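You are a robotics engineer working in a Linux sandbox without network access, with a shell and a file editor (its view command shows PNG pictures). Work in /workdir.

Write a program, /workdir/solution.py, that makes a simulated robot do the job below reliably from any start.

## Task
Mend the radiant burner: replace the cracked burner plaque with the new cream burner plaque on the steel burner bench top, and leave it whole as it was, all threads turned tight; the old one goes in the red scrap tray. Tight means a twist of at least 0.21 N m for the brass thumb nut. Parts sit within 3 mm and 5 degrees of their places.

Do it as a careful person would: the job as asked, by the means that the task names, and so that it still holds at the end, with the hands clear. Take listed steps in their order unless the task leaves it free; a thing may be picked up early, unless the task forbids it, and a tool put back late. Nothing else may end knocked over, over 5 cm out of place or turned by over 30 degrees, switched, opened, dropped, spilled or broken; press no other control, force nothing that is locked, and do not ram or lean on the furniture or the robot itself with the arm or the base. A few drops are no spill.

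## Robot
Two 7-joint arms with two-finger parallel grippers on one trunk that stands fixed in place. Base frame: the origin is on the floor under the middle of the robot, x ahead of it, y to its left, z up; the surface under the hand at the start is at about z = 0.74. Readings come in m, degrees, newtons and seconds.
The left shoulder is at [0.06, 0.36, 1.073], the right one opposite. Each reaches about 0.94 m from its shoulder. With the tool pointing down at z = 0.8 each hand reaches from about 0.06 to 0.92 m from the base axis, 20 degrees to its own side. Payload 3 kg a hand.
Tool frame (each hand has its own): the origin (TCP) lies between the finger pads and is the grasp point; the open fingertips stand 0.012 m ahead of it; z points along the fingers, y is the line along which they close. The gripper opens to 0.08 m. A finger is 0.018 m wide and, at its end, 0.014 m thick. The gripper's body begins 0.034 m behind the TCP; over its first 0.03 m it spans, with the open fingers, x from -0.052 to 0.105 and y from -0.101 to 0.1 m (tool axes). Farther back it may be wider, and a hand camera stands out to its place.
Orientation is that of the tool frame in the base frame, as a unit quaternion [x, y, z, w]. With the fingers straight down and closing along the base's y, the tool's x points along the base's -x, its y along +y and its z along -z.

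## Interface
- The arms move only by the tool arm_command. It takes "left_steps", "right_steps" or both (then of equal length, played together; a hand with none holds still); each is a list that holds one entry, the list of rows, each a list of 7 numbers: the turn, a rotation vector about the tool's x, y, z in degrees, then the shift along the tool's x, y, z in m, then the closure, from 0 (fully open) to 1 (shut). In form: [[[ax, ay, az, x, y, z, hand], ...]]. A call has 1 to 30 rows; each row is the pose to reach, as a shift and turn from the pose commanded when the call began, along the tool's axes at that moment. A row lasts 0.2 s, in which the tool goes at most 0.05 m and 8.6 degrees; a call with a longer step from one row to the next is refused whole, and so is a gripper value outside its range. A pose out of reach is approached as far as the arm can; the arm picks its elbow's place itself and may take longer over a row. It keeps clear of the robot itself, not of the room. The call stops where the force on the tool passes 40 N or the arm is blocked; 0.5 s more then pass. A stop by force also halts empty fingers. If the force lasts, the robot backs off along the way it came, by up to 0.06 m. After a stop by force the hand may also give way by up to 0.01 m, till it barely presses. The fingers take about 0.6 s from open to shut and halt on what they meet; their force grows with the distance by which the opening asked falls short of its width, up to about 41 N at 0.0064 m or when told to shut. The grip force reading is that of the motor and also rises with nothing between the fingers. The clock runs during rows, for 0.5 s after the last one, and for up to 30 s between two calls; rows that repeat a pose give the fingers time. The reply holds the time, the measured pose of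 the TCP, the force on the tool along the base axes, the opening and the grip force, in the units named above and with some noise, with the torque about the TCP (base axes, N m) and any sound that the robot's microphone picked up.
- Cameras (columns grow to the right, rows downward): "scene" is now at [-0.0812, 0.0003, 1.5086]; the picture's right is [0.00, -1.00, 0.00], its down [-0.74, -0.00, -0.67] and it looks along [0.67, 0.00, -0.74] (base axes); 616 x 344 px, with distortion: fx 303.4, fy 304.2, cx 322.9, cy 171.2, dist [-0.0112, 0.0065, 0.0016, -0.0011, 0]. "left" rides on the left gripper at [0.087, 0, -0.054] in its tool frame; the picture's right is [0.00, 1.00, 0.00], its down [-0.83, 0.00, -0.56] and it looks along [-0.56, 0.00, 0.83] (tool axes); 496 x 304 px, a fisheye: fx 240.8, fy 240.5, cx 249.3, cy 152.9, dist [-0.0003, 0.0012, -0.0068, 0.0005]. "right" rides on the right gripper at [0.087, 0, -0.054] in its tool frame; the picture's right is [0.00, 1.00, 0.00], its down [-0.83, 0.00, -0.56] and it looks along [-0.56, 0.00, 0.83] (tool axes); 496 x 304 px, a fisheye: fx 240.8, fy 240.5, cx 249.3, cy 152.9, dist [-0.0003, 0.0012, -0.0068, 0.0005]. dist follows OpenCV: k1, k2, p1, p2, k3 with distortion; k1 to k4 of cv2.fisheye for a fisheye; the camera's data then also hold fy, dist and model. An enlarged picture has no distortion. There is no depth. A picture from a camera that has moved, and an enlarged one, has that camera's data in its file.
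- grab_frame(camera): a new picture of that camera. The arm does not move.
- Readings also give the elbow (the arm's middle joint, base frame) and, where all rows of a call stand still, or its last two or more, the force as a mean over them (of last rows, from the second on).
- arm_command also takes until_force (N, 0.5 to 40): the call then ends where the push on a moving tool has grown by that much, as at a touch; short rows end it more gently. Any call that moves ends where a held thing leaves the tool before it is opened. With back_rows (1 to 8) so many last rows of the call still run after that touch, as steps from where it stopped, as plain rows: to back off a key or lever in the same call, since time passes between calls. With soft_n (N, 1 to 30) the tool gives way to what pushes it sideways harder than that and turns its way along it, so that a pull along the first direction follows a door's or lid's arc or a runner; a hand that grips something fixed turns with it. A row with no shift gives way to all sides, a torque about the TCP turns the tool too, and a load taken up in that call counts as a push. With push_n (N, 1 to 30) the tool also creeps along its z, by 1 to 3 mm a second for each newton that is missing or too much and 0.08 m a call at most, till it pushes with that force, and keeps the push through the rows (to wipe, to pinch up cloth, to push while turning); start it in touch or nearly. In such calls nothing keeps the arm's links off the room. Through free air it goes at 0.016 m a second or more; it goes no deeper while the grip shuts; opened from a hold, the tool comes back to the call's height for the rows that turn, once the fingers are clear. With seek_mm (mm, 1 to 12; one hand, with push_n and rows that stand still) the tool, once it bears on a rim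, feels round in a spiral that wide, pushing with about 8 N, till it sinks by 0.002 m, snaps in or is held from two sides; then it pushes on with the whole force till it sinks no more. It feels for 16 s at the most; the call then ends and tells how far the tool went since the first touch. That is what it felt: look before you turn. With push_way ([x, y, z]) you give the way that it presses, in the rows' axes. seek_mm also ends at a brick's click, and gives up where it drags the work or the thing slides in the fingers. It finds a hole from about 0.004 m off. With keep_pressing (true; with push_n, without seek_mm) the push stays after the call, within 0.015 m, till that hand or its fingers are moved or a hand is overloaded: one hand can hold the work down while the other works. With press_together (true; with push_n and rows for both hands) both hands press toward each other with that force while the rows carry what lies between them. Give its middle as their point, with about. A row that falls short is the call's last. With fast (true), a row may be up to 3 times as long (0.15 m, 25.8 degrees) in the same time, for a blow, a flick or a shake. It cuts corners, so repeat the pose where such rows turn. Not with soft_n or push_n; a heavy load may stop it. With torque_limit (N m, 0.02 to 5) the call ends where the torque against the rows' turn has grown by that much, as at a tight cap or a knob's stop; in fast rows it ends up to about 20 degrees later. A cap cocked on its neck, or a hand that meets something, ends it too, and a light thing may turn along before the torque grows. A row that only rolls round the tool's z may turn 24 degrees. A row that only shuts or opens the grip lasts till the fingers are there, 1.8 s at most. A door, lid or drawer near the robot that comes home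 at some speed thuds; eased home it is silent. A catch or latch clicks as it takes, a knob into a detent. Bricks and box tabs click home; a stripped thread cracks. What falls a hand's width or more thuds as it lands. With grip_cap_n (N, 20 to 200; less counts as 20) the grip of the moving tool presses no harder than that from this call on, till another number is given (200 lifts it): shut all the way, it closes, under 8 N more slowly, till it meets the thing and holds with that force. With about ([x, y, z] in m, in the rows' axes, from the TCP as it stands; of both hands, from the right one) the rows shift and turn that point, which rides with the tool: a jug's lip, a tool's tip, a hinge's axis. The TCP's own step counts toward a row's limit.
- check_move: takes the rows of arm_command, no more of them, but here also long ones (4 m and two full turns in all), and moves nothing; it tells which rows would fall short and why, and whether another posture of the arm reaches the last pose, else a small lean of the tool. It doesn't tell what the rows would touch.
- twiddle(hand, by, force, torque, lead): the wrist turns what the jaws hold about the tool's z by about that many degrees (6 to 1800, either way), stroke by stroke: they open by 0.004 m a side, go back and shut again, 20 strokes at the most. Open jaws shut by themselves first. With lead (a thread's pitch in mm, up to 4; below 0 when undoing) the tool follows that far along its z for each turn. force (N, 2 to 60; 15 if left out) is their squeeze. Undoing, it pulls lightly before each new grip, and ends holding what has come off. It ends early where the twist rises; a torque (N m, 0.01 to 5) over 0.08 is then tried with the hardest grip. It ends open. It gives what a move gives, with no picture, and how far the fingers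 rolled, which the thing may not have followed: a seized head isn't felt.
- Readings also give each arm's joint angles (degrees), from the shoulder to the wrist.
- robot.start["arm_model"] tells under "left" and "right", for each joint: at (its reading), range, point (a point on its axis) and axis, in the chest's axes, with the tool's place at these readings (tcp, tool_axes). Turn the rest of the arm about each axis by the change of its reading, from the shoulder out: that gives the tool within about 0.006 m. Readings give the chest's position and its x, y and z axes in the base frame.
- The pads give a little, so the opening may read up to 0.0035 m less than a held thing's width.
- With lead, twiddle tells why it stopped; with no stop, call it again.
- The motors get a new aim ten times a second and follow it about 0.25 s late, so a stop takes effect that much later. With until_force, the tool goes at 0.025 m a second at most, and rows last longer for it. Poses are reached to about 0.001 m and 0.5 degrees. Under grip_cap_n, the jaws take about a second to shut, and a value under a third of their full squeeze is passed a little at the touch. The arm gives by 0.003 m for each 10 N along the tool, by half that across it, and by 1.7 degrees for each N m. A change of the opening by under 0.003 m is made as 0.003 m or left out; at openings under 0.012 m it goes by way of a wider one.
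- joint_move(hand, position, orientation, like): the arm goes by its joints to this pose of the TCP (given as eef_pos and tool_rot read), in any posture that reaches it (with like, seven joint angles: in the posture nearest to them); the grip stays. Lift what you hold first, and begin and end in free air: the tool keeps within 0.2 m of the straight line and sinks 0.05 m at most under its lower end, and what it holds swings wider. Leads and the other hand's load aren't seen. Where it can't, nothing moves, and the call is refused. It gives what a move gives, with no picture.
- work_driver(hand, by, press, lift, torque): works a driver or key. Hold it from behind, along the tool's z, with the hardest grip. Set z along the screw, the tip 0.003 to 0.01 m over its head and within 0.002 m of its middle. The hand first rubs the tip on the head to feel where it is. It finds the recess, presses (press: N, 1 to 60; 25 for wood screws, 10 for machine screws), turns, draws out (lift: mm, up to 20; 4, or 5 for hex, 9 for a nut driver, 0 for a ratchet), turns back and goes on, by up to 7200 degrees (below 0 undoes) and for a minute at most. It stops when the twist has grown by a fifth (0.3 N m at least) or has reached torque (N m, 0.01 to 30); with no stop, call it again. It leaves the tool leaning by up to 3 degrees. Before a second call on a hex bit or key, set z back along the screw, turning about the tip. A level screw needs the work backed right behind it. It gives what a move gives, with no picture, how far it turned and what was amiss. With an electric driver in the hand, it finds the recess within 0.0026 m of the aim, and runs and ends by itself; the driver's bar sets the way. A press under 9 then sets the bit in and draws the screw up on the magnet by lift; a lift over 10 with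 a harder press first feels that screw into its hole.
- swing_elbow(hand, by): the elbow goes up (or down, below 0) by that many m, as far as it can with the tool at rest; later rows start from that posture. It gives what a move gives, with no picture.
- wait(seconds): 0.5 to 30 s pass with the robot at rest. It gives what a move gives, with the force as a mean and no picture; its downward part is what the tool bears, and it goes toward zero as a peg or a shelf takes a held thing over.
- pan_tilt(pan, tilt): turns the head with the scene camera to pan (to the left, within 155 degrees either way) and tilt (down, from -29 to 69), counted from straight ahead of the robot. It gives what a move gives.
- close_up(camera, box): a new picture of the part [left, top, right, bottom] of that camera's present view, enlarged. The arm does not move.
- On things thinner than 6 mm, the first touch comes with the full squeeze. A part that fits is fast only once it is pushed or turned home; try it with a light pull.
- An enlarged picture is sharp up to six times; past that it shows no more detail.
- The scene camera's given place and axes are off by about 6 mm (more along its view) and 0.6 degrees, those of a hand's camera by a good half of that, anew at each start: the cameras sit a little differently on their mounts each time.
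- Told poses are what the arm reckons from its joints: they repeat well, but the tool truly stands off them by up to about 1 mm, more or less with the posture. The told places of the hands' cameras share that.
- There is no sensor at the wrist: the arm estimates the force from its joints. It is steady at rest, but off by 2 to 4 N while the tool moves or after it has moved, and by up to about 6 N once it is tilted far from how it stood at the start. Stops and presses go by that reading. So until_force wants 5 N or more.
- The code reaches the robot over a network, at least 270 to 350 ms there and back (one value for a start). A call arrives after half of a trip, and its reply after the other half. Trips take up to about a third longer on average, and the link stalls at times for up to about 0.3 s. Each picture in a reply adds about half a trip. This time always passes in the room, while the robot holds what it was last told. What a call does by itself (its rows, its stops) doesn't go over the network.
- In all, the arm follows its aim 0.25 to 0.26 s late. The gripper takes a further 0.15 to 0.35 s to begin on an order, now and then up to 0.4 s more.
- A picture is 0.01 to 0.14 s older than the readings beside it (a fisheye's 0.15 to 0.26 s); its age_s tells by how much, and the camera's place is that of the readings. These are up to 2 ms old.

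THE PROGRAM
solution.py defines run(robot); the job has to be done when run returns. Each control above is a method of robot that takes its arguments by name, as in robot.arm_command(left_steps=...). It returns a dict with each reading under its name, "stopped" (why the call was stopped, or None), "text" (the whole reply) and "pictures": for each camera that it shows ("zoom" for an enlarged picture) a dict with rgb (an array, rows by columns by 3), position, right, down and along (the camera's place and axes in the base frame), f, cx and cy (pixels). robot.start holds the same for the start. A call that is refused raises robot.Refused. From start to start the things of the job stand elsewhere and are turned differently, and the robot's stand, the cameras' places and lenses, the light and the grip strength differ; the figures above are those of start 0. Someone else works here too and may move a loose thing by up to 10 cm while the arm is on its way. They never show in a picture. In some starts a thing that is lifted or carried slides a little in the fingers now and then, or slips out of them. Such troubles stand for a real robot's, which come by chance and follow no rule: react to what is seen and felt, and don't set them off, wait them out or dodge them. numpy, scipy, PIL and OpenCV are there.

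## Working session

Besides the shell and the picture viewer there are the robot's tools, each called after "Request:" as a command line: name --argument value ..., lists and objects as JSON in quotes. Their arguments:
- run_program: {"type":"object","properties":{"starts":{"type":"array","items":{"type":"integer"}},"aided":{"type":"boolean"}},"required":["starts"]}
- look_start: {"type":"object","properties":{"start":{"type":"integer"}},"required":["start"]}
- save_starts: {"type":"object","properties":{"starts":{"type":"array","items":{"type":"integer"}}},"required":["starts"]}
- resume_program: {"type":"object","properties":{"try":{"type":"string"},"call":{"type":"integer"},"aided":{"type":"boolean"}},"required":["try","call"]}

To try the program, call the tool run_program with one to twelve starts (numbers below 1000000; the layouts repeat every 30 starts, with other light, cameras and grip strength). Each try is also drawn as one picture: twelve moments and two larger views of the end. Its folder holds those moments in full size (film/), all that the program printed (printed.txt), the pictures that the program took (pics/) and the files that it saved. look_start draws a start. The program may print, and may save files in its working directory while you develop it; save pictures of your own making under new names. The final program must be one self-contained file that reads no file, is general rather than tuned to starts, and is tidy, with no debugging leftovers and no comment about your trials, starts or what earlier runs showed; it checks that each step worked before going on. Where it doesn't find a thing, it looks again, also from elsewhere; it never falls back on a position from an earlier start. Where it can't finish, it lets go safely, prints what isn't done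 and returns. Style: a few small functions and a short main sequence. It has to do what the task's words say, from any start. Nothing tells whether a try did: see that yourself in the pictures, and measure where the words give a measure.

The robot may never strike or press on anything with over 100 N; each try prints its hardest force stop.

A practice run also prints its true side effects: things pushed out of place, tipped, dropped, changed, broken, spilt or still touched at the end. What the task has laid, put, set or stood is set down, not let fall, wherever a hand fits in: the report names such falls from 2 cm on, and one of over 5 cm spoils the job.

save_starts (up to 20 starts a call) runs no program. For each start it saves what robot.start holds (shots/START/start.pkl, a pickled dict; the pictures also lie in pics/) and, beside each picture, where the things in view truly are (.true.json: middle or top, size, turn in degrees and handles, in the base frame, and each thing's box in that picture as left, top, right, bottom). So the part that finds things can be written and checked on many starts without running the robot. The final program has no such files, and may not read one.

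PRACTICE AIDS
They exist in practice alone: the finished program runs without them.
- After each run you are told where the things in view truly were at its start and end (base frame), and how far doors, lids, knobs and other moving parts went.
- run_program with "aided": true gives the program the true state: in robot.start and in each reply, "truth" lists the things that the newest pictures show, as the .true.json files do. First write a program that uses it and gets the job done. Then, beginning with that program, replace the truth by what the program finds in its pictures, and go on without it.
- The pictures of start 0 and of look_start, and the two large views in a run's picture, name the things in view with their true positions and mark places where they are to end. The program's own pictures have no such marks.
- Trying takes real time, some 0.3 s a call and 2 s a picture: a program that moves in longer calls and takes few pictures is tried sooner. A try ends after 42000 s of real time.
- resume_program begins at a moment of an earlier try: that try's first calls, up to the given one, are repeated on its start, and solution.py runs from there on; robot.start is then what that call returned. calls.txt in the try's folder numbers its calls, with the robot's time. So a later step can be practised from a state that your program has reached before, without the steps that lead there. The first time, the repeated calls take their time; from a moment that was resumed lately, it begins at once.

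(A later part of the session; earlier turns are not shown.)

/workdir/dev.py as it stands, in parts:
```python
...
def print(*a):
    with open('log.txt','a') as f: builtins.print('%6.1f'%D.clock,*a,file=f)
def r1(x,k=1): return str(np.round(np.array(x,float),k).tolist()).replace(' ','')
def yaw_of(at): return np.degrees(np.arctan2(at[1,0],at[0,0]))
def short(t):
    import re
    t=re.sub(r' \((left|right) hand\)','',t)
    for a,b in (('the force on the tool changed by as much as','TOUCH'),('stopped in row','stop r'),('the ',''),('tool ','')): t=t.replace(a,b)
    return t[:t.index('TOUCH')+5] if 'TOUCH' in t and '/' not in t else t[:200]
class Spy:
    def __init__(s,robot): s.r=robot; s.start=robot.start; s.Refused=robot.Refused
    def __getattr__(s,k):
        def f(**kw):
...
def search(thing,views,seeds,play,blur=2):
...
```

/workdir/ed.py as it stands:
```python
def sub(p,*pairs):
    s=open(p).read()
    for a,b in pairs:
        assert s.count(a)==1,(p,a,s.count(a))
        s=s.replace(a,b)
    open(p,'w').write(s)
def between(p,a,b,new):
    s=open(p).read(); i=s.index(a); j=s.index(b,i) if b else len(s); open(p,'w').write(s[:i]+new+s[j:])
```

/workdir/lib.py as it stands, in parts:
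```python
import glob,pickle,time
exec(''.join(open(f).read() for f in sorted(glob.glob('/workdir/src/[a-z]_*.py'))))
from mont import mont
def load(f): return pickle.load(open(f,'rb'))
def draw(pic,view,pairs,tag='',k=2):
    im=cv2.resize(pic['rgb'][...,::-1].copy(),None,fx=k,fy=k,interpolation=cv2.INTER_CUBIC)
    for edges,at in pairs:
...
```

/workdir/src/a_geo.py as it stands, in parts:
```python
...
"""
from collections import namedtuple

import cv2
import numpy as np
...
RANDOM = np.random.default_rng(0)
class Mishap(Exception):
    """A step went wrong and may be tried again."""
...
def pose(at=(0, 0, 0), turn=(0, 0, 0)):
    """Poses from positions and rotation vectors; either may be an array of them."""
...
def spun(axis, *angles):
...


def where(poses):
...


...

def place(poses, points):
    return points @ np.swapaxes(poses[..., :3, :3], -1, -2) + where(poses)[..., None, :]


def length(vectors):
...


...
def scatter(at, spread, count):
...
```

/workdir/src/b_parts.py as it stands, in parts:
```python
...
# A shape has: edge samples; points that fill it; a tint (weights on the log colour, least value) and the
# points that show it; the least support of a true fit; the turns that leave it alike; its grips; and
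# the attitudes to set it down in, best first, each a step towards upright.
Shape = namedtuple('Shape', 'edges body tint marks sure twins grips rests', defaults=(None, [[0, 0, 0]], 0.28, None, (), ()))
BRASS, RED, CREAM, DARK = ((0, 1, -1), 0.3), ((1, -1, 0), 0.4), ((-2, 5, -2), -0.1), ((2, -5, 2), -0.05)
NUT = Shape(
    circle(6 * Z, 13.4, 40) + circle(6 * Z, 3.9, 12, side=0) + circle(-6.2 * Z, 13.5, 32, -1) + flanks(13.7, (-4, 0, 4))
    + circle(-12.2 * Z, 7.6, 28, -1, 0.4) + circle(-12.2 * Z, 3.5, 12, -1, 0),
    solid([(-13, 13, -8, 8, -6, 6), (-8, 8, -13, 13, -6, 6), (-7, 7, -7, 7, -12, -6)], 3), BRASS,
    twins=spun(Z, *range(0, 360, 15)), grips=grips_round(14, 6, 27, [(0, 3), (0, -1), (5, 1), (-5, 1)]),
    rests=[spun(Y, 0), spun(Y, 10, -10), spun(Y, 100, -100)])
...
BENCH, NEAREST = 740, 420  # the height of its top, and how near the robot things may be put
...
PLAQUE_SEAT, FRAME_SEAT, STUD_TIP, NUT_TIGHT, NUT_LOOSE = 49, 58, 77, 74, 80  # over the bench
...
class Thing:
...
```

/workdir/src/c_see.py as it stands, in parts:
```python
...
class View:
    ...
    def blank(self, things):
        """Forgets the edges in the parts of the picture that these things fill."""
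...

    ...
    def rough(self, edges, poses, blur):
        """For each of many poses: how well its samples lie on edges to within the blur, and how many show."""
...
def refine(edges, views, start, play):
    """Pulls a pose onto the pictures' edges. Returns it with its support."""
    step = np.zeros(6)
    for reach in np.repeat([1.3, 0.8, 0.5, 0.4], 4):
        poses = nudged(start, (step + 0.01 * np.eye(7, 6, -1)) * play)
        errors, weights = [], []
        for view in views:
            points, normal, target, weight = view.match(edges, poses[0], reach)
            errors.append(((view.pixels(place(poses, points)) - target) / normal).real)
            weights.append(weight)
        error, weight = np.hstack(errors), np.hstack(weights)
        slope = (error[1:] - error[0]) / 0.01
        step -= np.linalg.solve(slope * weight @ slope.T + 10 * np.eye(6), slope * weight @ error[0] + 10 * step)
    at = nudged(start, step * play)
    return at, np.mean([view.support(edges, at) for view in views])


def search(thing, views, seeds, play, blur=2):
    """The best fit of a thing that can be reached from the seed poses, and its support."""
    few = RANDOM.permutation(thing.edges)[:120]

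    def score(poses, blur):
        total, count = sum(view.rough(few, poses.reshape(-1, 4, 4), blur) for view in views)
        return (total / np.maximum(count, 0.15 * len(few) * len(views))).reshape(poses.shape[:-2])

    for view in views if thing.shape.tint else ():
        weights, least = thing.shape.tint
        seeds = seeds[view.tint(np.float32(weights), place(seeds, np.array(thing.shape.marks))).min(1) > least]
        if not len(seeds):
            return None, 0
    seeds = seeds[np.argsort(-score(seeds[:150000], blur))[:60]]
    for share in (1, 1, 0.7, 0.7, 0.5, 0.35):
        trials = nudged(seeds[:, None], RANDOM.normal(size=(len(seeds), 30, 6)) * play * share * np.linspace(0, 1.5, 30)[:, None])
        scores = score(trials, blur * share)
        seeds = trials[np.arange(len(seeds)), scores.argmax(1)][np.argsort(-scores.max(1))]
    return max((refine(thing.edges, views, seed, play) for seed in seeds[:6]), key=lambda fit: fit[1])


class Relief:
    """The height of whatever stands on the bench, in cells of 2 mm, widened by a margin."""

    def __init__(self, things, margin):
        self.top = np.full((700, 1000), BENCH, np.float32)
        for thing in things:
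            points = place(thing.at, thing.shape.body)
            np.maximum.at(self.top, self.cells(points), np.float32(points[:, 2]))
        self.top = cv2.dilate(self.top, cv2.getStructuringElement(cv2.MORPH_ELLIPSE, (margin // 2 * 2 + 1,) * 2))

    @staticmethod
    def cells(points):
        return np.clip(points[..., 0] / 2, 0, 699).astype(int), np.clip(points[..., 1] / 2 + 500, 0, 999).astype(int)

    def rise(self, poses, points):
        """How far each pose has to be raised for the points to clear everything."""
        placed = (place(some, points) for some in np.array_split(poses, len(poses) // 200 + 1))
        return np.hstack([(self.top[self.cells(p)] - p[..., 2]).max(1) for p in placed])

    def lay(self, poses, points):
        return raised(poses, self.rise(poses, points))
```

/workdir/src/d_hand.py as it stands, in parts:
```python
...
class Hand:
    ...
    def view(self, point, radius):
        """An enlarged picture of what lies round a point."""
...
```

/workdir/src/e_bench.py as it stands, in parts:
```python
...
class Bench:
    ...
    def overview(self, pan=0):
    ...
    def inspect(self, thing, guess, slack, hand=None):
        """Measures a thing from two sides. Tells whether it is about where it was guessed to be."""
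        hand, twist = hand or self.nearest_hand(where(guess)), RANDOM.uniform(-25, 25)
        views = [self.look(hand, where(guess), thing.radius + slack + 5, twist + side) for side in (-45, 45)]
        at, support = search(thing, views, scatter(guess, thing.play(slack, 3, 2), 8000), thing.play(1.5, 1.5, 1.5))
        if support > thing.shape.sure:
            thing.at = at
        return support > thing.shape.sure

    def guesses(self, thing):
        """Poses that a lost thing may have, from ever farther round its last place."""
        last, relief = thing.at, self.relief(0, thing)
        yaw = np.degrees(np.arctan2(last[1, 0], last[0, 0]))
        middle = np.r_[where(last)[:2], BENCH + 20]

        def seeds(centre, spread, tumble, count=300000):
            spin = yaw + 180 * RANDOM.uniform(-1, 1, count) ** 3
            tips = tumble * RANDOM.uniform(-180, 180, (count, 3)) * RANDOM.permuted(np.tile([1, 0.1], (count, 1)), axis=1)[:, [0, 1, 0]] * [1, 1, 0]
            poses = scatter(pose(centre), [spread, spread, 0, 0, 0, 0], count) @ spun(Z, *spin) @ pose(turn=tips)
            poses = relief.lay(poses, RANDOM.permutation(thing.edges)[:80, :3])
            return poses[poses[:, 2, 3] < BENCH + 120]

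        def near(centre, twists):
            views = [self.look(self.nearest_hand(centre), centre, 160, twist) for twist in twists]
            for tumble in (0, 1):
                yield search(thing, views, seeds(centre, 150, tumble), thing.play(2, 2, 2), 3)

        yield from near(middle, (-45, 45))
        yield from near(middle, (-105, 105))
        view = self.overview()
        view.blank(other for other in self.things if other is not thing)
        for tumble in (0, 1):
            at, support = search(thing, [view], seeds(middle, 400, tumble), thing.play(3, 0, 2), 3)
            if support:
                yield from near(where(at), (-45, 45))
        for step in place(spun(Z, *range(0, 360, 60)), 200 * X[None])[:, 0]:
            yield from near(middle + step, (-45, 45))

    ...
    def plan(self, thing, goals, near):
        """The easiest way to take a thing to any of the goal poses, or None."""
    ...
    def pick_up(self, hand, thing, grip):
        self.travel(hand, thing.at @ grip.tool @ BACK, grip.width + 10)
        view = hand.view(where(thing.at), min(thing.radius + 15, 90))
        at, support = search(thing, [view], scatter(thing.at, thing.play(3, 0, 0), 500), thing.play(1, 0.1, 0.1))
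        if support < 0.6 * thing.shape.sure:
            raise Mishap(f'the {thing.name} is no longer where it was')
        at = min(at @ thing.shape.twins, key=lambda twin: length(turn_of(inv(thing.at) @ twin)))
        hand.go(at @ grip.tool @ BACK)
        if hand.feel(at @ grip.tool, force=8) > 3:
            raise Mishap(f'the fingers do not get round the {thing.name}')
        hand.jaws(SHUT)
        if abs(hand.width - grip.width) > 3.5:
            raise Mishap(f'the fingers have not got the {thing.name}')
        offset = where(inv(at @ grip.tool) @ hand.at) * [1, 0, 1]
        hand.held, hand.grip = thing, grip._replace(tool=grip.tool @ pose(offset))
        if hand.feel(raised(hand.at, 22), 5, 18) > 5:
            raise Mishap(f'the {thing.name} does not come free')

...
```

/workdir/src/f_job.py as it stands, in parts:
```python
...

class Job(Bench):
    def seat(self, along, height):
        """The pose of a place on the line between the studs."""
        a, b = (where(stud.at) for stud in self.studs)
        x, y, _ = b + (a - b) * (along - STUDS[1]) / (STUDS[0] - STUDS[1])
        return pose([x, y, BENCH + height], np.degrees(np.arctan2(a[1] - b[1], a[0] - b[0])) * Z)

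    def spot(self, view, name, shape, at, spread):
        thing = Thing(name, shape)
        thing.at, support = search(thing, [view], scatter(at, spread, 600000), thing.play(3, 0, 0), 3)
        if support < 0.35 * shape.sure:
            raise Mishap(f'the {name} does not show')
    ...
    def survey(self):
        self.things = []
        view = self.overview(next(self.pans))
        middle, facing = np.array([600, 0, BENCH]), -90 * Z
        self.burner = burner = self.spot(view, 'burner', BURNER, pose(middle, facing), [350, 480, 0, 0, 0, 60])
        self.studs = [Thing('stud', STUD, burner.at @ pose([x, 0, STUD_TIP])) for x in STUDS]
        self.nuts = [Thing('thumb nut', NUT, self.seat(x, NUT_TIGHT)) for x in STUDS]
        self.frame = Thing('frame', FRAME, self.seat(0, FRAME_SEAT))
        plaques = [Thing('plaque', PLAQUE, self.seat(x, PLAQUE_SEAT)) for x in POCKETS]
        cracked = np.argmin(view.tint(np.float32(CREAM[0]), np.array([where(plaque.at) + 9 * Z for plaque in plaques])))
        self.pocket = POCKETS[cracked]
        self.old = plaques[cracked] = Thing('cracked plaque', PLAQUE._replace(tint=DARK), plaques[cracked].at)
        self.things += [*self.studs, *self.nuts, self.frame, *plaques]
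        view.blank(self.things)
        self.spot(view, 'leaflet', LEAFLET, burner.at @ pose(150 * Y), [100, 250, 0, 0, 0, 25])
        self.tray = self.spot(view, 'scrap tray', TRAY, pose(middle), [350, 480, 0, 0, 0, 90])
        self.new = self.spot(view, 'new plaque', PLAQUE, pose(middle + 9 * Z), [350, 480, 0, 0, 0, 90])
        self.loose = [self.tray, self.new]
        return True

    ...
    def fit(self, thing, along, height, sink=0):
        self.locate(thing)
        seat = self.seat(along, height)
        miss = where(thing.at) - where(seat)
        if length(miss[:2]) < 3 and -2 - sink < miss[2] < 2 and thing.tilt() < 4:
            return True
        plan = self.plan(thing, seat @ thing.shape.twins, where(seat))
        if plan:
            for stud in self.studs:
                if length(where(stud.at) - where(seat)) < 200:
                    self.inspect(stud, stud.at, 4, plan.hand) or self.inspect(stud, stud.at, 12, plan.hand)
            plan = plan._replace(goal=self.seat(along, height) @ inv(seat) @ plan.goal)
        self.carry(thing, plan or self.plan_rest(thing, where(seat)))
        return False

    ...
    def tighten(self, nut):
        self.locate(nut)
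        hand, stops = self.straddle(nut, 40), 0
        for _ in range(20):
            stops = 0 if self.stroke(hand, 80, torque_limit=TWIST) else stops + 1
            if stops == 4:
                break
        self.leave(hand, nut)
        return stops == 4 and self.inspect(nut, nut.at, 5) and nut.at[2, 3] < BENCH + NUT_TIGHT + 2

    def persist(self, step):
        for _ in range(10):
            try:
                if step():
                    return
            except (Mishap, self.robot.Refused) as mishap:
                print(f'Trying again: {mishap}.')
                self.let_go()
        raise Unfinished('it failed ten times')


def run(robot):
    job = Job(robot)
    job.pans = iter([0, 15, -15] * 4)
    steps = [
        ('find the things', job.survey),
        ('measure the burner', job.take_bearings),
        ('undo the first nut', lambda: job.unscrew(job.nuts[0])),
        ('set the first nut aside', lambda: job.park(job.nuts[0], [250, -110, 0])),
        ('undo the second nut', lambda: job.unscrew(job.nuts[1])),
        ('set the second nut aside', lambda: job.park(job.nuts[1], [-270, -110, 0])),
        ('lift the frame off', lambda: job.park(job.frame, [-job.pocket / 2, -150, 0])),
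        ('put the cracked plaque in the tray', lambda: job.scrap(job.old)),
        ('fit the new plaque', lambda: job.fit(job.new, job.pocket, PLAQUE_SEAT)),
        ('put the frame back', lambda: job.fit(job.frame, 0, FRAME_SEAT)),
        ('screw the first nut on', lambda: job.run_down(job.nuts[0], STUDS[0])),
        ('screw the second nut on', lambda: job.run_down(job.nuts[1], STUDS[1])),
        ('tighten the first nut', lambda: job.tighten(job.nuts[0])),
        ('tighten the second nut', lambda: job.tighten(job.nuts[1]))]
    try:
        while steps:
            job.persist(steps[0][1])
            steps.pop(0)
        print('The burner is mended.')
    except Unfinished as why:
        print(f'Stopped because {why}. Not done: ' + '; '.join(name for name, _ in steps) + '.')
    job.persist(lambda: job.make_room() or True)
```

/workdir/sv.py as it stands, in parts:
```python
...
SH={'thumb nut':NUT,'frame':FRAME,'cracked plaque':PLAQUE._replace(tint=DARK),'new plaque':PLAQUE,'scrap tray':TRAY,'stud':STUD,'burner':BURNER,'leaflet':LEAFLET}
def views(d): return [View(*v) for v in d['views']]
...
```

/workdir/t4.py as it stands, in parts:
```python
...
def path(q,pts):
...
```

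View /tmp/m.png

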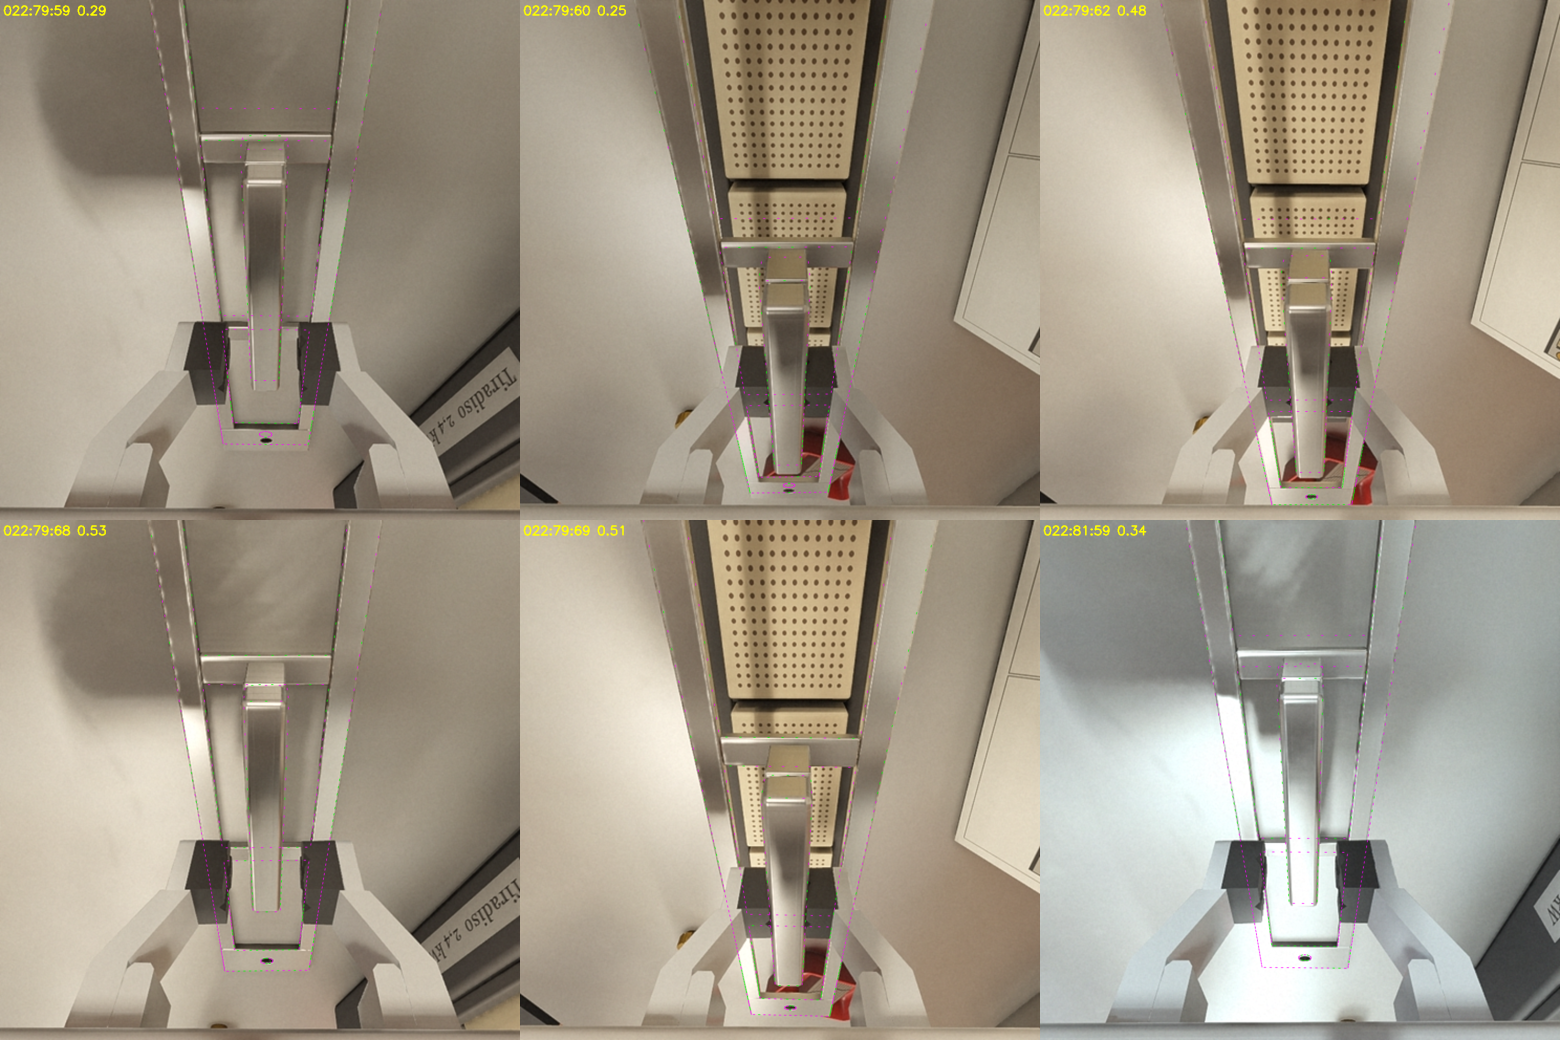

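```bash
cd /workdir; cat > t11.py <<'E'
from sv import *
import re,collections
rows=collections.defaultdict(list)
for run in sorted(glob.glob('runs/022_*')):
    for l in open(run+'/log.txt'):
        m=re.search(r' S(\d+) (inspect|pick_up|check_hold) ([a-z ]+) (\d\.\d\d) .*tilt (\S+) \| err (\[.*?\]) yaw \S+ tilt (\S+)',l)
        if m and m[3] in ('frame','cracked plaque'):
            d=load(run+'/s%s.pkl'%m[1]); t=Thing(d['name'],SH[d['name']]); vs=views(d)
            true=where(d['at'])-eval(m[6])
            play={'inspect':t.play(1.5,1.5,1.5),'pick_up':t.play(1,.1,.1),'check_hold':t.play(.3,2,.5)}[m[2]]
            at,s=refine(t.edges,vs,d['was'],play)
            tl=lambda a:np.degrees(np.arccos(min(1,abs(a[2,2]))))
            rows[(m[2],m[3])].append((run[-2:]+':'+m[1],d['s'],length(where(d['at'])-true),tl(d['at']),s,length(where(at)-true),tl(at),length(where(d['was'])-true),int(m[7])))
for k,v in rows.items():
    print(k,len(v))
    for r in v:
        if abs(r[2]-r[5])>1 or abs(r[3]-r[6])>1.5: print('   %s search %.2f e%.1f t%.1f | prior %.2f e%.1f t%.1f | was e%.1f true tilt %d'%r)
E
python t11.py
```

```text
('inspect', 'frame') 54
   78:060 search 0.13 e14.3 t6.7 | prior 0.08 e20.7 t6.8 | was e21.6 true tilt 0
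   78:062 search 0.50 e1.3 t0.0 | prior 0.07 e20.2 t6.3 | was e21.8 true tilt 0
   79:065 search 0.54 e0.6 t0.2 | prior 0.13 e9.1 t0.3 | was e8.6 true tilt 0
   82:060 search 0.06 e106.2 t8.5 | prior 0.02 e101.5 t0.1 | was e101.4 true tilt 0
   82:062 search 0.43 e2.3 t0.3 | prior 0.05 e103.8 t1.1 | was e101.6 true tilt 0
('pick_up', 'frame') 28
   79:059 search 0.29 e8.1 t0.2 | prior 0.48 e0.7 t0.2 | was e0.7 true tilt 0
   81:059 search 0.34 e4.9 t0.5 | prior 0.35 e1.7 t0.5 | was e2.0 true tilt 0
('check_hold', 'frame') 30
   78:066 search 0.34 e0.5 t1.0 | prior 0.23 e1.9 t0.3 | was e2.3 true tilt 0
   79:062 search 0.48 e8.4 t0.9 | prior 0.27 e9.4 t0.6 | was e9.5 true tilt 1
   81:060 search 0.26 e2.4 t1.7 | prior 0.13 e4.9 t0.7 | was e4.8 true tilt 0
('inspect', 'cracked plaque') 26
   72:046 search 0.53 e2.3 t2.0 | prior 0.24 e2.4 t4.6 | was e1.4 true tilt 0
   73:046 search 0.31 e4.2 t8.6 | prior 0.31 e2.4 t2.2 | was e1.1 true tilt 0
   76:050 search 0.62 e0.9 t0.6 | prior 0.17 e16.5 t4.7 | was e16.1 true tilt 0
   80:046 search 0.42 e3.1 t6.3 | prior 0.43 e1.6 t3.3 | was e1.3 true tilt 0
('pick_up', 'cracked plaque') 13
('check_hold', 'cracked plaque') 13
   73:048 search 0.65 e1.2 t7.4 | prior 0.32 e2.4 t0.1 | was e4.4 true tilt 8
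   80:048 search 0.65 e1.6 t6.5 | prior 0.25 e2.1 t0.6 | was e1.9 true tilt 6
```

```bash
cd /workdir; cat > /tmp/e.py <<'E'
import sys; sys.path.insert(0,'/workdir')
from ed import *
sub('src/a_geo.py',("def place(poses, points):",'''def yaw_of(at):
    return np.degrees(np.arctan2(at[1, 0], at[0, 0]))


def levelled(at):
    return pose(where(at), yaw_of(at) * Z)


def place(poses, points):'''))
sub('src/b_parts.py',
("""the turns that leave it alike; its grips; and
# the attitudes to set it down in, best first, each a step towards upright.""","""the turns that leave it alike, and those that leave
# it nearly so; its grips; and the attitudes to set it down in, best first, each a step towards upright."""),
("""Shape = namedtuple('Shape', 'edges body tint marks sure twins grips rests', defaults=(None, [[0, 0, 0]], 0.28, None, (), ()))""",
"""Shape = namedtuple('Shape', 'edges body tint marks sure twins sides grips rests',
                   defaults=(None, [[0, 0, 0]], 0.28, None, spun(X, 0), (), ()))"""),
("twins=spun(Z, *range(0, 360, 15)), grips","twins=spun(Z, *range(0, 360, 15)), sides=spun(X, 0, 180), grips"))
sub('src/c_see.py',('''class Relief:''','''def measure(thing, views, guess, slack):
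    """The best fit of a thing near a guess, and its support. A level fit wins unless it is clearly worse."""
    fits = []
    for start, tilt, favour in ((levelled(guess), 0, 0.06), (guess, 1.5, 0)):
        for side in thing.shape.sides:
            seeds = scatter(start @ side, thing.play(slack, 3, tilt), 6000)
            at, support = search(thing, views, seeds, thing.play(1.5, 1.5, tilt))
            fits.append((support + favour, at, support))
    return max(fits, key=lambda fit: fit[0])[1:]


class Relief:'''))
sub('src/e_bench.py',
("        at, support = search(thing, views, scatter(guess, thing.play(slack, 3, 2), 8000), thing.play(1.5, 1.5, 1.5))\n","        at, support = measure(thing, views, guess, slack)\n"),
("""        yaw = np.degrees(np.arctan2(last[1, 0], last[0, 0]))
""",""),
("spin = yaw + 180","spin = yaw_of(last) + 180"),
("""            for tumble in (0, 1):
                yield search(thing, views, seeds(centre, 150, tumble), thing.play(2, 2, 2), 3)
""","""            for view in views:
                view.blank(other for other in self.things if other is not thing and other.shape is thing.shape)
            fits = [search(thing, views, seeds(centre, 150, tumble), thing.play(2, 2, 2), 3) for tumble in (0, 1)]
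            return sorted(fits, key=lambda fit: -fit[1])
"""),
("""        at, support = search(thing, [view], scatter(thing.at, thing.play(3, 0, 0), 500), thing.play(1, 0.1, 0.1))
        if support < 0.6 * thing.shape.sure:
            raise Mishap(f'the {thing.name} is no longer where it was')
""","""        play = thing.play(1, 0.1, 0.1)
        at, support = search(thing, [view], scatter(thing.at, thing.play(3, 0, 0), 500), play)
        if support < 0.6 * thing.shape.sure:
            raise Mishap(f'the {thing.name} is no longer where it was')
        at, _ = max((at, support), refine(thing.edges, [view], thing.at, play), key=lambda fit: fit[1])
"""))
sub('src/f_job.py',
("""                    self.inspect(stud, stud.at, 4, plan.hand) or self.inspect(stud, stud.at, 12, plan.hand)
""","""                    guess = pose([*where(stud.at)[:2], BENCH + STUD_TIP])
                    if not self.inspect(stud, guess, 4, plan.hand):
                        self.inspect(stud, guess, 12, plan.hand)
"""),
("self.loose = [self.tray, self.new]","self.loose = [self.tray, self.new, self.frame, *self.nuts]"),
("for _ in range(10):\n            try:","for _ in range(20):\n            try:"),
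("'it failed ten times'","'it failed again and again'"),
("    job.pans = iter([0, 15, -15] * 4)\n",""),
("self.overview(next(self.pans))","self.overview(next(self.pans))"),
("class Job(Bench):\n","class Job(Bench):\n    pans = cycle([0, 15, -15])\n\n"))
sub('src/a_geo.py',("from collections import namedtuple\n","from collections import namedtuple\nfrom itertools import cycle\n"))
E
python /tmp/e.py
cat > t12.py <<'E'
from sv import *
import re,collections
rows=collections.defaultdict(list)
for run in sorted(glob.glob('runs/022_start7[2378]')+glob.glob('runs/022_start8[03]')):
    for l in open(run+'/log.txt'):
        m=re.search(r' S(\d+) (inspect) ([a-z ]+) (\d\.\d\d) .*tilt (\S+) \| err (\[.*?\]) yaw \S+ tilt (\S+)',l)
        if m and float(m[4])>0.15:
            d=load(run+'/s%s.pkl'%m[1]); t=Thing(d['name'],SH[d['name']]); vs=views(d)
            if m[3]=='thumb nut' and int(m[7])<10 and int(m[1])%4: continue
            if m[3] in('stud','scrap tray','new plaque') and int(m[1])%3: continue
            true=where(d['at'])-eval(m[6]); t0=time.time()
            at,s=measure(t,vs,scatter(d['at'],t.play(3,1,0.5),1)[0],15 if m[3]!='stud' else 4)
            tl=lambda a:np.degrees(np.arccos(np.clip(a[2,2],-1,1)))
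            rows[m[3]].append((run[-2:]+':'+m[1],d['s'],length(where(d['at'])-true),tl(d['at']),s,length(where(at)-true),tl(at),int(m[7]),time.time()-t0))
for k,v in rows.items():
    a=np.array([r[1:] for r in v]); print(k,len(v),'old',np.round(np.median(a[:,:2],0),2),'new',np.round(np.median(a[:,3:5],0),2),'time %.1f'%a[:,-1].mean(),'level',(np.minimum(a[:,5],180-a[:,5])<0.01).mean().round(2))
    for r in v:
        if abs(r[2]-r[5])>1 or abs(r[3]-r[6])>3 or r[7]>10: print('   %s old %.2f e%.1f t%.1f | new %.2f e%.1f t%.1f | true tilt %d'%r[:-1])
E
time python t12.py
```

```text
Traceback (most recent call last):
  File "/workdir/t12.py", line 14, in <module>
    rows[m[3]].append((run[-2:]+':'+m[1],d['s'],length(where(d['at'])-true),tl(d['at']),s,length(where(at)-true),tl(at),int(m[7]),time.time()-t0))
                                                                                                                        ~~~^^^^^^
ValueError: invalid literal for int() with base 10: 'None'

real	0m2.571s
user	0m2.691s
sys	0m0.044s
```

```bash
cd /workdir; sed -i 's/int(m\[7\])/int(eval(m[7]) or 0)/g' t12.py; time python t12.py
```

```text
thumb nut 45 old [0.54 1.3 ] new [0.56 1.25] time 1.7 level 0.93
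   80:067 old 0.51 e5.7 t1.1 | new 0.64 e6.1 t180.0 | true tilt 180
   80:072 old 0.56 e5.9 t0.6 | new 0.69 e6.3 t180.0 | true tilt 180
   80:076 old 0.47 e5.9 t1.5 | new 0.59 e6.4 t180.0 | true tilt 180
   80:080 old 0.42 e6.0 t2.5 | new 0.58 e6.4 t180.0 | true tilt 180
   80:084 old 0.47 e5.6 t3.2 | new 0.57 e6.1 t180.0 | true tilt 180
   80:086 old 0.43 e6.1 t2.6 | new 0.56 e6.4 t180.0 | true tilt 180
   80:090 old 0.47 e5.6 t1.9 | new 0.60 e6.1 t180.0 | true tilt 180
   80:094 old 0.42 e6.0 t2.4 | new 0.55 e6.5 t180.0 | true tilt 180
   80:096 old 0.46 e6.2 t1.2 | new 0.62 e6.5 t180.0 | true tilt 180
   83:039 old 0.21 e6.3 t39.4 | new 0.21 e8.1 t0.0 | true tilt 90
   83:041 old 0.17 e13.3 t30.0 | new 0.20 e6.8 t180.0 | true tilt 90
   83:043 old 0.25 e6.1 t32.0 | new 0.23 e6.7 t180.0 | true tilt 90
   83:045 old 0.25 e5.9 t31.6 | new 0.22 e7.9 t0.0 | true tilt 90
   83:048 old 0.23 e6.1 t38.9 | new 0.21 e6.7 t180.0 | true tilt 90
   83:050 old 0.24 e5.6 t28.0 | new 0.22 e6.1 t180.0 | true tilt 90
   83:053 old 0.25 e5.9 t34.5 | new 0.22 e6.6 t180.0 | true tilt 90
   83:055 old 0.24 e6.4 t31.8 | new 0.19 e7.2 t180.0 | true tilt 90
   83:057 old 0.23 e6.1 t27.3 | new 0.21 e2.4 t180.0 | true tilt 90
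   83:059 old 0.48 e0.6 t90.0 | new 0.51 e0.6 t89.9 | true tilt 90
scrap tray 15 old [0.62 1.92] new [0.6  1.84] time 0.7 level 0.93
   80:027 old 0.65 e2.4 t2.0 | new 0.61 e1.1 t0.0 | true tilt 0
frame 25 old [0.49 1.34] new [0.49 1.33] time 0.7 level 1.0
cracked plaque 14 old [0.55 1.11] new [0.57 0.78] time 0.7 level 0.93
   73:046 old 0.31 e4.2 t8.6 | new 0.24 e3.8 t0.0 | true tilt 0
   73:050 old 0.42 e0.2 t179.6 | new 0.42 e0.4 t0.0 | true tilt 0
   77:046 old 0.38 e1.4 t5.5 | new 0.46 e0.6 t0.0 | true tilt 0
   77:060 old 0.57 e1.5 t179.4 | new 0.57 e1.4 t0.0 | true tilt 0
   80:046 old 0.42 e3.1 t6.3 | new 0.41 e1.1 t0.0 | true tilt 0
   80:050 old 0.54 e1.4 t179.6 | new 0.56 e1.4 t0.0 | true tilt 0
   83:076 old 0.65 e0.6 t179.9 | new 0.65 e0.6 t0.0 | true tilt 0
new plaque 5 old [0.59 1.12] new [0.55 1.07] time 0.7 level 1.0
stud 14 old [0.39 1.39] new [0.36 1.42] time 1.0 level 0.86
   78:075 old 0.43 e1.2 t11.4 | new 0.37 e1.4 t0.0 | true tilt 0
   80:063 old 0.38 e1.8 t3.2 | new 0.33 e1.6 t0.0 | true tilt 0
real	2m20.430s
user	2m19.756s
sys	0m0.545s
```

```bash
cd /workdir; python sv.py 4 400 022:73:46 022:80:46 022:83:39 022:83:38 022:83:59 022:77:46
```

```text
(no output)
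```

View /tmp/m.png

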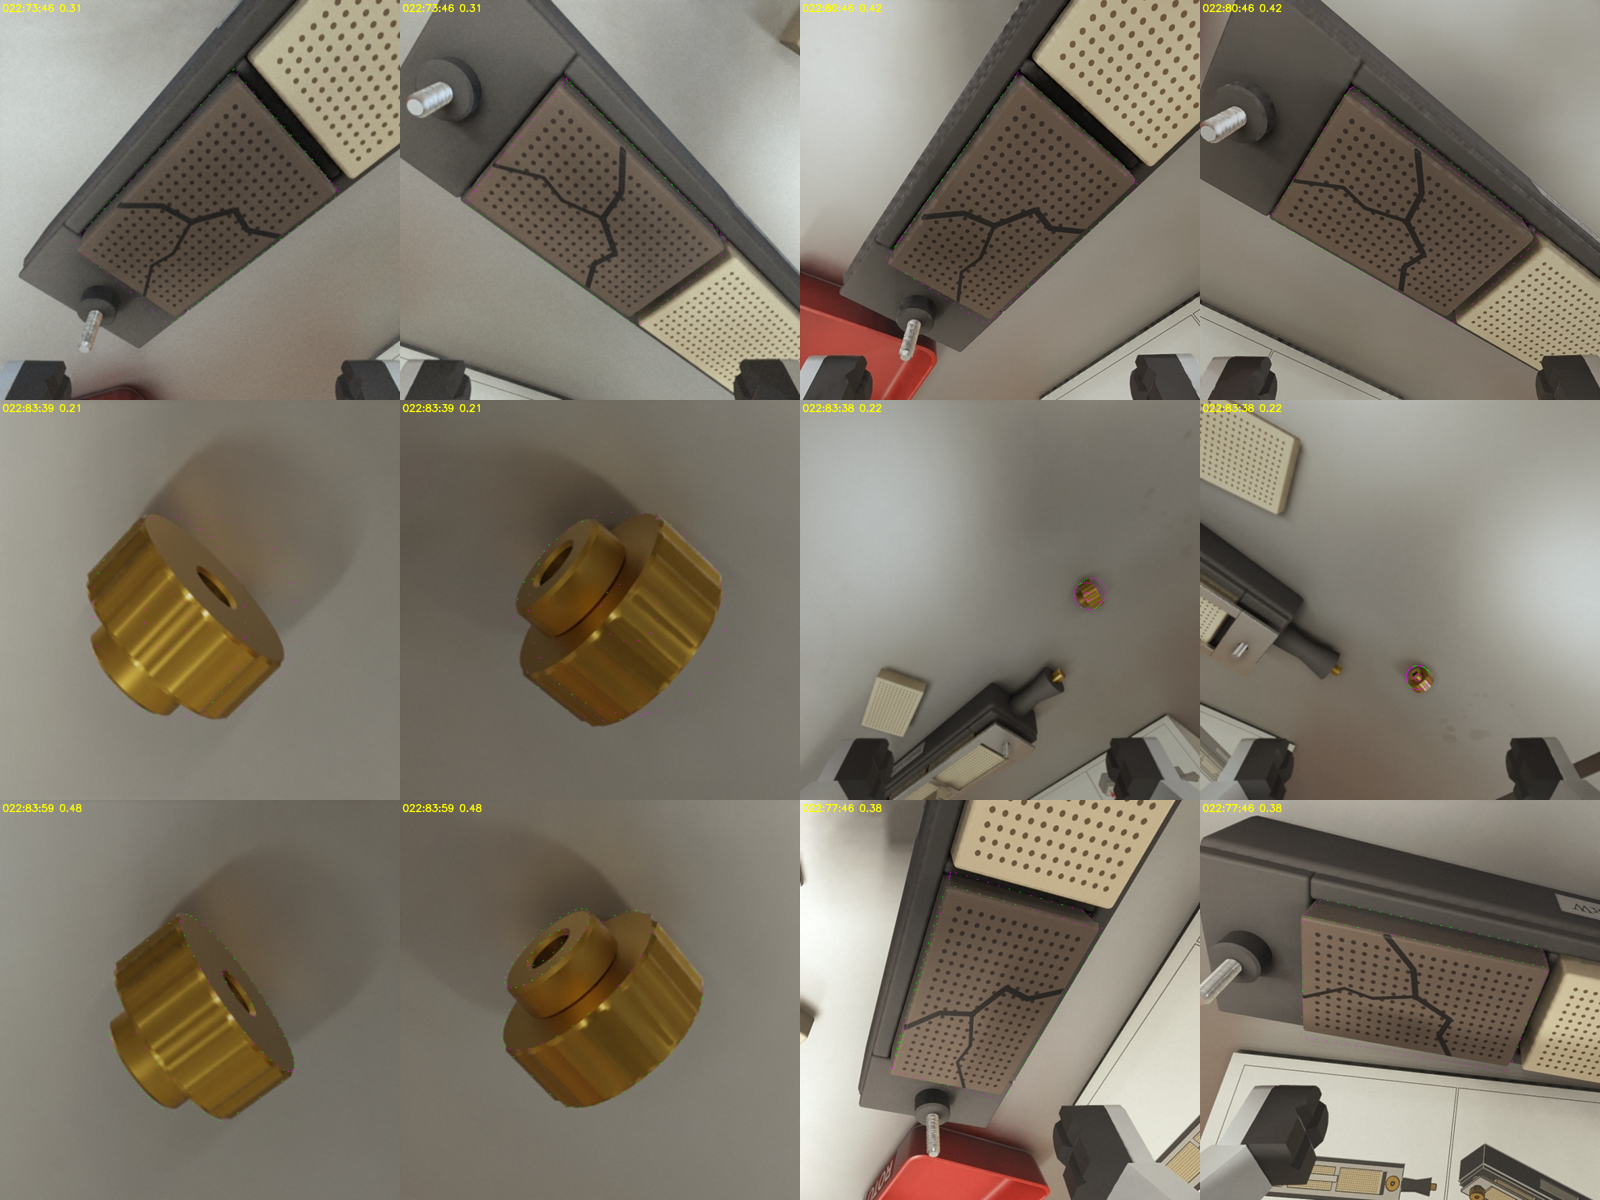

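```bash
cd /workdir; cat > /tmp/e.py <<'E'
import sys; sys.path.insert(0,'/workdir')
from ed import *
between('src/c_see.py','def measure(','class Relief:','''def measure(thing, views, guess, slack):
    """The best fit of a thing near a guess, and its support. A level fit wins unless it is clearly worse."""
    def best(start, sides, tilt):
        seeds = scatter(start, thing.play(slack, 3, tilt), 6000)
        return better(search(thing, views, seeds @ side, thing.play(1.5, 1.5, tilt)) for side in sides)

    level, free = best(levelled(guess), thing.shape.sides, 0), best(guess, thing.shape.sides, 1.5)
    if free[1] < 1.5 * thing.shape.sure and thing.radius < 30:
        free = better([free, best(guess, [Rotation_any(6000) for _ in range(3)], 1.5)])
    return level[0] if level[1] > free[1] - 0.06 else free[0], max(level[1], free[1])


'''.replace('[Rotation_any(6000) for _ in range(3)]','pose(turn=RANDOM.uniform(-150, 150, (3, 6000, 3)))'))
sub('src/c_see.py',('def search(','''def better(fits):
    return max(fits, key=lambda fit: fit[1])


def search('''),("return max((refine(thing.edges, views, seed, play) for seed in seeds[:6]), key=lambda fit: fit[1])","return better(refine(thing.edges, views, seed, play) for seed in seeds[:6])"))
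sub('src/e_bench.py',("max((at, support), refine(thing.edges, [view], thing.at, play), key=lambda fit: fit[1])","better([(at, support), refine(thing.edges, [view], thing.at, play)])"))
E
python /tmp/e.py; sed -i "s#glob.glob('runs/022_start7\[2378\]')+glob.glob('runs/022_start8\[03\]')#glob.glob('runs/022_start83')+glob.glob('runs/019_start71')#; s/if m and float(m\[4\])>0.15:/if m and m[3]=='thumb nut' and int(m[7])>10 and length(np.array(eval(m[6])))<15:/; s/else 4)/else 4) if 0 else measure(t,vs,scatter(d['at'],t.play(3,1,0.5),1)[0],8)/" t12.py; time python t12.py
```

```text
thumb nut 11 old [0.24 6.05] new [0.25 6.24] time 2.9 level 0.73
   71:092 old 0.61 e0.8 t90.1 | new 0.55 e1.0 t89.4 | true tilt 90
   83:039 old 0.21 e6.3 t39.4 | new 0.23 e6.8 t180.0 | true tilt 90
   83:041 old 0.17 e13.3 t30.0 | new 0.24 e6.6 t180.0 | true tilt 90
   83:043 old 0.25 e6.1 t32.0 | new 0.25 e6.9 t180.0 | true tilt 90
   83:045 old 0.25 e5.9 t31.6 | new 0.25 e1.6 t0.0 | true tilt 90
   83:048 old 0.23 e6.1 t38.9 | new 0.24 e6.6 t180.0 | true tilt 90
   83:050 old 0.24 e5.6 t28.0 | new 0.24 e6.2 t180.0 | true tilt 90
   83:053 old 0.25 e5.9 t34.5 | new 0.26 e5.9 t32.5 | true tilt 90
   83:055 old 0.24 e6.4 t31.8 | new 0.24 e7.2 t180.0 | true tilt 90
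   83:057 old 0.23 e6.1 t27.3 | new 0.26 e3.5 t0.0 | true tilt 90
   83:059 old 0.48 e0.6 t90.0 | new 0.52 e0.6 t89.9 | true tilt 90
real	0m33.057s
user	0m33.130s
sys	0m0.068s
```

```bash
cd /workdir; cat > t13.py <<'E'
from sv import *
true=load('runs/022_start83/s059.pkl')['at']
for n in (39,43,53,57):
    d=load('runs/022_start83/s%03d.pkl'%n); t=Thing(d['name'],NUT); vs=views(d)
    at,s=refine(t.edges,vs,true,t.play(1.5,1.5,1.5))
    def score(p,b):
        tot,c=sum(v.rough(t.edges,p[None],b) for v in vs); return (tot/c)[0]
    print(n,'true %.2f'%s,[round(score(at,b),2) for b in (2,1.4,1,0.7)],'found %.2f'%d['s'],[round(score(d['at'],b),2) for b in (2,1.4,1,0.7)], where(d['at'])-where(at))
    for blur,cnt in ((2,6000),(1.2,6000),(1.2,30000),(2,30000)):
        r=[];t0=time.time()
        for k in range(4):
            seeds=scatter(levelled(d['at']),[8,8,4,0,0,180],cnt)@spun(Y,90)
            a,s=search(t,vs,seeds,t.play(1.5,1.5,1.0),blur); r.append(round(s,2))
        print('   side',blur,cnt,r,'%.1f'%((time.time()-t0)/4))
E
python t13.py
```

```text
39 true 0.51 [np.float64(0.36), np.float64(0.56), np.float64(0.68), np.float64(0.74)] found 0.21 [np.float64(0.62), np.float64(0.6), np.float64(0.56), np.float64(0.5)] [ 0.49568166  0.0870259  -0.93866376]
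   side 2 6000 [np.float64(0.19), np.float64(0.14), np.float64(0.17), np.float64(0.19)] 0.5
   side 1.2 6000 [np.float64(0.5), np.float64(0.51), np.float64(0.5), np.float64(0.17)] 0.4
   side 1.2 30000 [np.float64(0.5), np.float64(0.51), np.float64(0.5), np.float64(0.51)] 0.8
   side 2 30000 [np.float64(0.15), np.float64(0.17), np.float64(0.2), np.float64(0.19)] 0.9
43 true 0.53 [np.float64(0.39), np.float64(0.58), np.float64(0.7), np.float64(0.76)] found 0.25 [np.float64(0.5), np.float64(0.53), np.float64(0.52), np.float64(0.49)] [ 0.04914751  0.27230728 -0.72503643]
   side 2 6000 [np.float64(0.17), np.float64(0.18), np.float64(0.18), np.float64(0.2)] 0.5
   side 1.2 6000 [np.float64(0.19), np.float64(0.19), np.float64(0.18), np.float64(0.51)] 0.4
   side 1.2 30000 [np.float64(0.52), np.float64(0.57), np.float64(0.58), np.float64(0.57)] 0.8
   side 2 30000 [np.float64(0.18), np.float64(0.19), np.float64(0.17), np.float64(0.17)] 0.9
53 true 0.53 [np.float64(0.4), np.float64(0.58), np.float64(0.69), np.float64(0.75)] found 0.25 [np.float64(0.58), np.float64(0.58), np.float64(0.56), np.float64(0.53)] [ 0.51611736  0.17891649 -0.63689421]
   side 2 6000 [np.float64(0.22), np.float64(0.19), np.float64(0.2), np.float64(0.2)] 0.5
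   side 1.2 6000 [np.float64(0.56), np.float64(0.51), np.float64(0.52), np.float64(0.52)] 0.4
   side 1.2 30000 [np.float64(0.56), np.float64(0.56), np.float64(0.52), np.float64(0.54)] 0.7
   side 2 30000 [np.float64(0.17), np.float64(0.19), np.float64(0.17), np.float64(0.2)] 0.8
57 true 0.52 [np.float64(0.46), np.float64(0.62), np.float64(0.72), np.float64(0.78)] found 0.23 [np.float64(0.55), np.float64(0.53), np.float64(0.5), np.float64(0.47)] [ 0.28633896  0.04114255 -0.99814304]
   side 2 6000 [np.float64(0.19), np.float64(0.23), np.float64(0.19), np.float64(0.21)] 0.5
   side 1.2 6000 [np.float64(0.53), np.float64(0.53), np.float64(0.53), np.float64(0.51)] 0.4
   side 1.2 30000 [np.float64(0.52), np.float64(0.52), np.float64(0.52), np.float64(0.52)] 0.7
   side 2 30000 [np.float64(0.19), np.float64(0.21), np.float64(0.22), np.float64(0.17)] 0.8
```

```bash
cd /workdir; cat > /tmp/e.py <<'E'
import sys; sys.path.insert(0,'/workdir')
from ed import *
between('src/c_see.py','def measure(','class Relief:','''def measure(thing, views, guess, slack):
    """The best fit of a thing near a guess, and its support. A level fit wins unless it is clearly worse."""
    small = thing.radius < 30

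    def best(seeds, tilt):
        play = thing.play(1.5, 1.5, tilt)
        return better(search(thing, views, seeds @ side, play, 1.2 if small else 2) for side in thing.shape.sides)

    level = best(scatter(levelled(guess), thing.play(slack, 3, 0), 8000), 0)
    free = best(scatter(guess, thing.play(slack, 3, 1.5), 8000), 1.5)
    if small and 0 < max(level[1], free[1]) < 1.4 * thing.shape.sure:
        free = better([free, best(scatter(level[0], [5, 5, 3, 150, 150, 150], 60000), 1)])
    return level[0] if level[1] > free[1] - 0.06 else free[0], max(level[1], free[1])


''')
E
python /tmp/e.py; time python t12.py
sed -e "s#glob.glob('runs/022_start83')+glob.glob('runs/019_start71')#glob.glob('runs/022_start7[4-9]')#; s/m\[3\]=='thumb nut' and int(m\[7\])>10/m[3] in ('thumb nut','stud')/; s/,1)\[0\],8)/,1)[0],15 if m[3]!='stud' else 4)/" t12.py > t14.py; time python t14.py
```

```text
thumb nut 11 old [0.24 6.05] new [0.52 5.42] time 3.6 level 0.27
   71:092 old 0.61 e0.8 t90.1 | new 0.56 e1.0 t89.3 | true tilt 90
   83:039 old 0.21 e6.3 t39.4 | new 0.26 e6.3 t48.3 | true tilt 90
   83:041 old 0.17 e13.3 t30.0 | new 0.53 e5.3 t90.0 | true tilt 90
   83:043 old 0.25 e6.1 t32.0 | new 0.26 e8.0 t0.0 | true tilt 90
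   83:045 old 0.25 e5.9 t31.6 | new 0.54 e5.4 t90.1 | true tilt 90
   83:048 old 0.23 e6.1 t38.9 | new 0.26 e6.5 t180.0 | true tilt 90
   83:050 old 0.24 e5.6 t28.0 | new 0.52 e5.1 t89.9 | true tilt 90
   83:053 old 0.25 e5.9 t34.5 | new 0.57 e5.3 t90.1 | true tilt 90
   83:055 old 0.24 e6.4 t31.8 | new 0.52 e5.9 t90.0 | true tilt 90
   83:057 old 0.23 e6.1 t27.3 | new 0.23 e9.7 t0.0 | true tilt 90
   83:059 old 0.48 e0.6 t90.0 | new 0.56 e0.6 t89.9 | true tilt 90
thumb nut 29 old [0.57 0.81] new [0.57 0.82] time 1.5 level 1.0
stud 17 old [0.39 1.25] new [0.39 1.43] time 0.9 level 1.0
   74:063 old 0.34 e1.5 t8.9 | new 0.30 e1.7 t0.0 | true tilt 0
   74:069 old 0.44 e1.3 t3.9 | new 0.45 e1.4 t0.0 | true tilt 0
   75:063 old 0.36 e2.5 t7.5 | new 0.38 e2.6 t0.0 | true tilt 0
   75:069 old 0.35 e0.8 t4.3 | new 0.37 e0.9 t0.0 | true tilt 0
   76:069 old 0.40 e1.2 t3.7 | new 0.40 e1.0 t0.0 | true tilt 0
   78:075 old 0.43 e1.2 t11.4 | new 0.43 e1.4 t0.0 | true tilt 0
   79:072 old 0.40 e2.9 t3.7 | new 0.40 e2.8 t0.0 | true tilt 0
   79:078 old 0.42 e1.1 t6.0 | new 0.41 e1.3 t0.0 | true tilt 0
real	0m40.574s
user	0m40.623s
sys	0m0.096s

real	1m3.179s
user	1m2.924s
sys	0m0.287s
```

```bash
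cd /workdir; sed -i 's/scatter(level\[0\], \[5, 5, 3, 150, 150, 150\], 60000)/scatter(guess, [4, 4, 3, 150, 150, 150], 60000)/' src/c_see.py; sed -i 's/t.play(3,1,0.5),1)\[0\],8)/t.play(1.5,1,0.5),1)[0],8)/' t12.py; time python t12.py; grep -h -B3 "slipped" runs/0{16,17,19,22}_*/log.txt | grep "PICKED\|slipped" | cut -c1-70 | paste - - | head -30
```

```text
thumb nut 11 old [0.24 6.05] new [0.51 5.47] time 3.6 level 0.27
   71:092 old 0.61 e0.8 t90.1 | new 0.55 e0.9 t89.3 | true tilt 90
   83:039 old 0.21 e6.3 t39.4 | new 0.24 e8.2 t0.0 | true tilt 90
   83:041 old 0.17 e13.3 t30.0 | new 0.24 e6.7 t180.0 | true tilt 90
   83:043 old 0.25 e6.1 t32.0 | new 0.26 e8.0 t0.0 | true tilt 90
   83:045 old 0.25 e5.9 t31.6 | new 0.53 e5.4 t90.0 | true tilt 90
   83:048 old 0.23 e6.1 t38.9 | new 0.53 e5.7 t90.3 | true tilt 90
   83:050 old 0.24 e5.6 t28.0 | new 0.51 e5.1 t90.0 | true tilt 90
   83:053 old 0.25 e5.9 t34.5 | new 0.52 e5.3 t90.0 | true tilt 90
   83:055 old 0.24 e6.4 t31.8 | new 0.51 e5.9 t90.0 | true tilt 90
   83:057 old 0.23 e6.1 t27.3 | new 0.50 e5.5 t90.0 | true tilt 90
   83:059 old 0.48 e0.6 t90.0 | new 0.51 e0.6 t89.9 | true tilt 90
1481.5 PICKED thumb nut w 26.7	1483.0 Trying again: the thumb nut slipped out of the fingers.
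 825.7 PICKED cracked plaque w 53.2	 836.0 Trying again: the cracked plaque slipped out of the fingers.
1041.0 Trying again: the frame slipped out of the fingers.	1165.6 PICKED thumb nut w 27.3
1167.3 Trying again: the thumb nut slipped out of the fingers.	1096.2 PICKED frame w 11.8
1098.0 Trying again: the frame slipped out of the fingers.	 685.2 PICKED thumb nut w 26.9
 688.3 Trying again: the thumb nut slipped out of the fingers.	1232.6 PICKED new plaque w 53.4
1236.6 Trying again: the new plaque slipped out of the fingers.	
real	0m40.709s
user	0m40.725s
sys	0m0.103s
```

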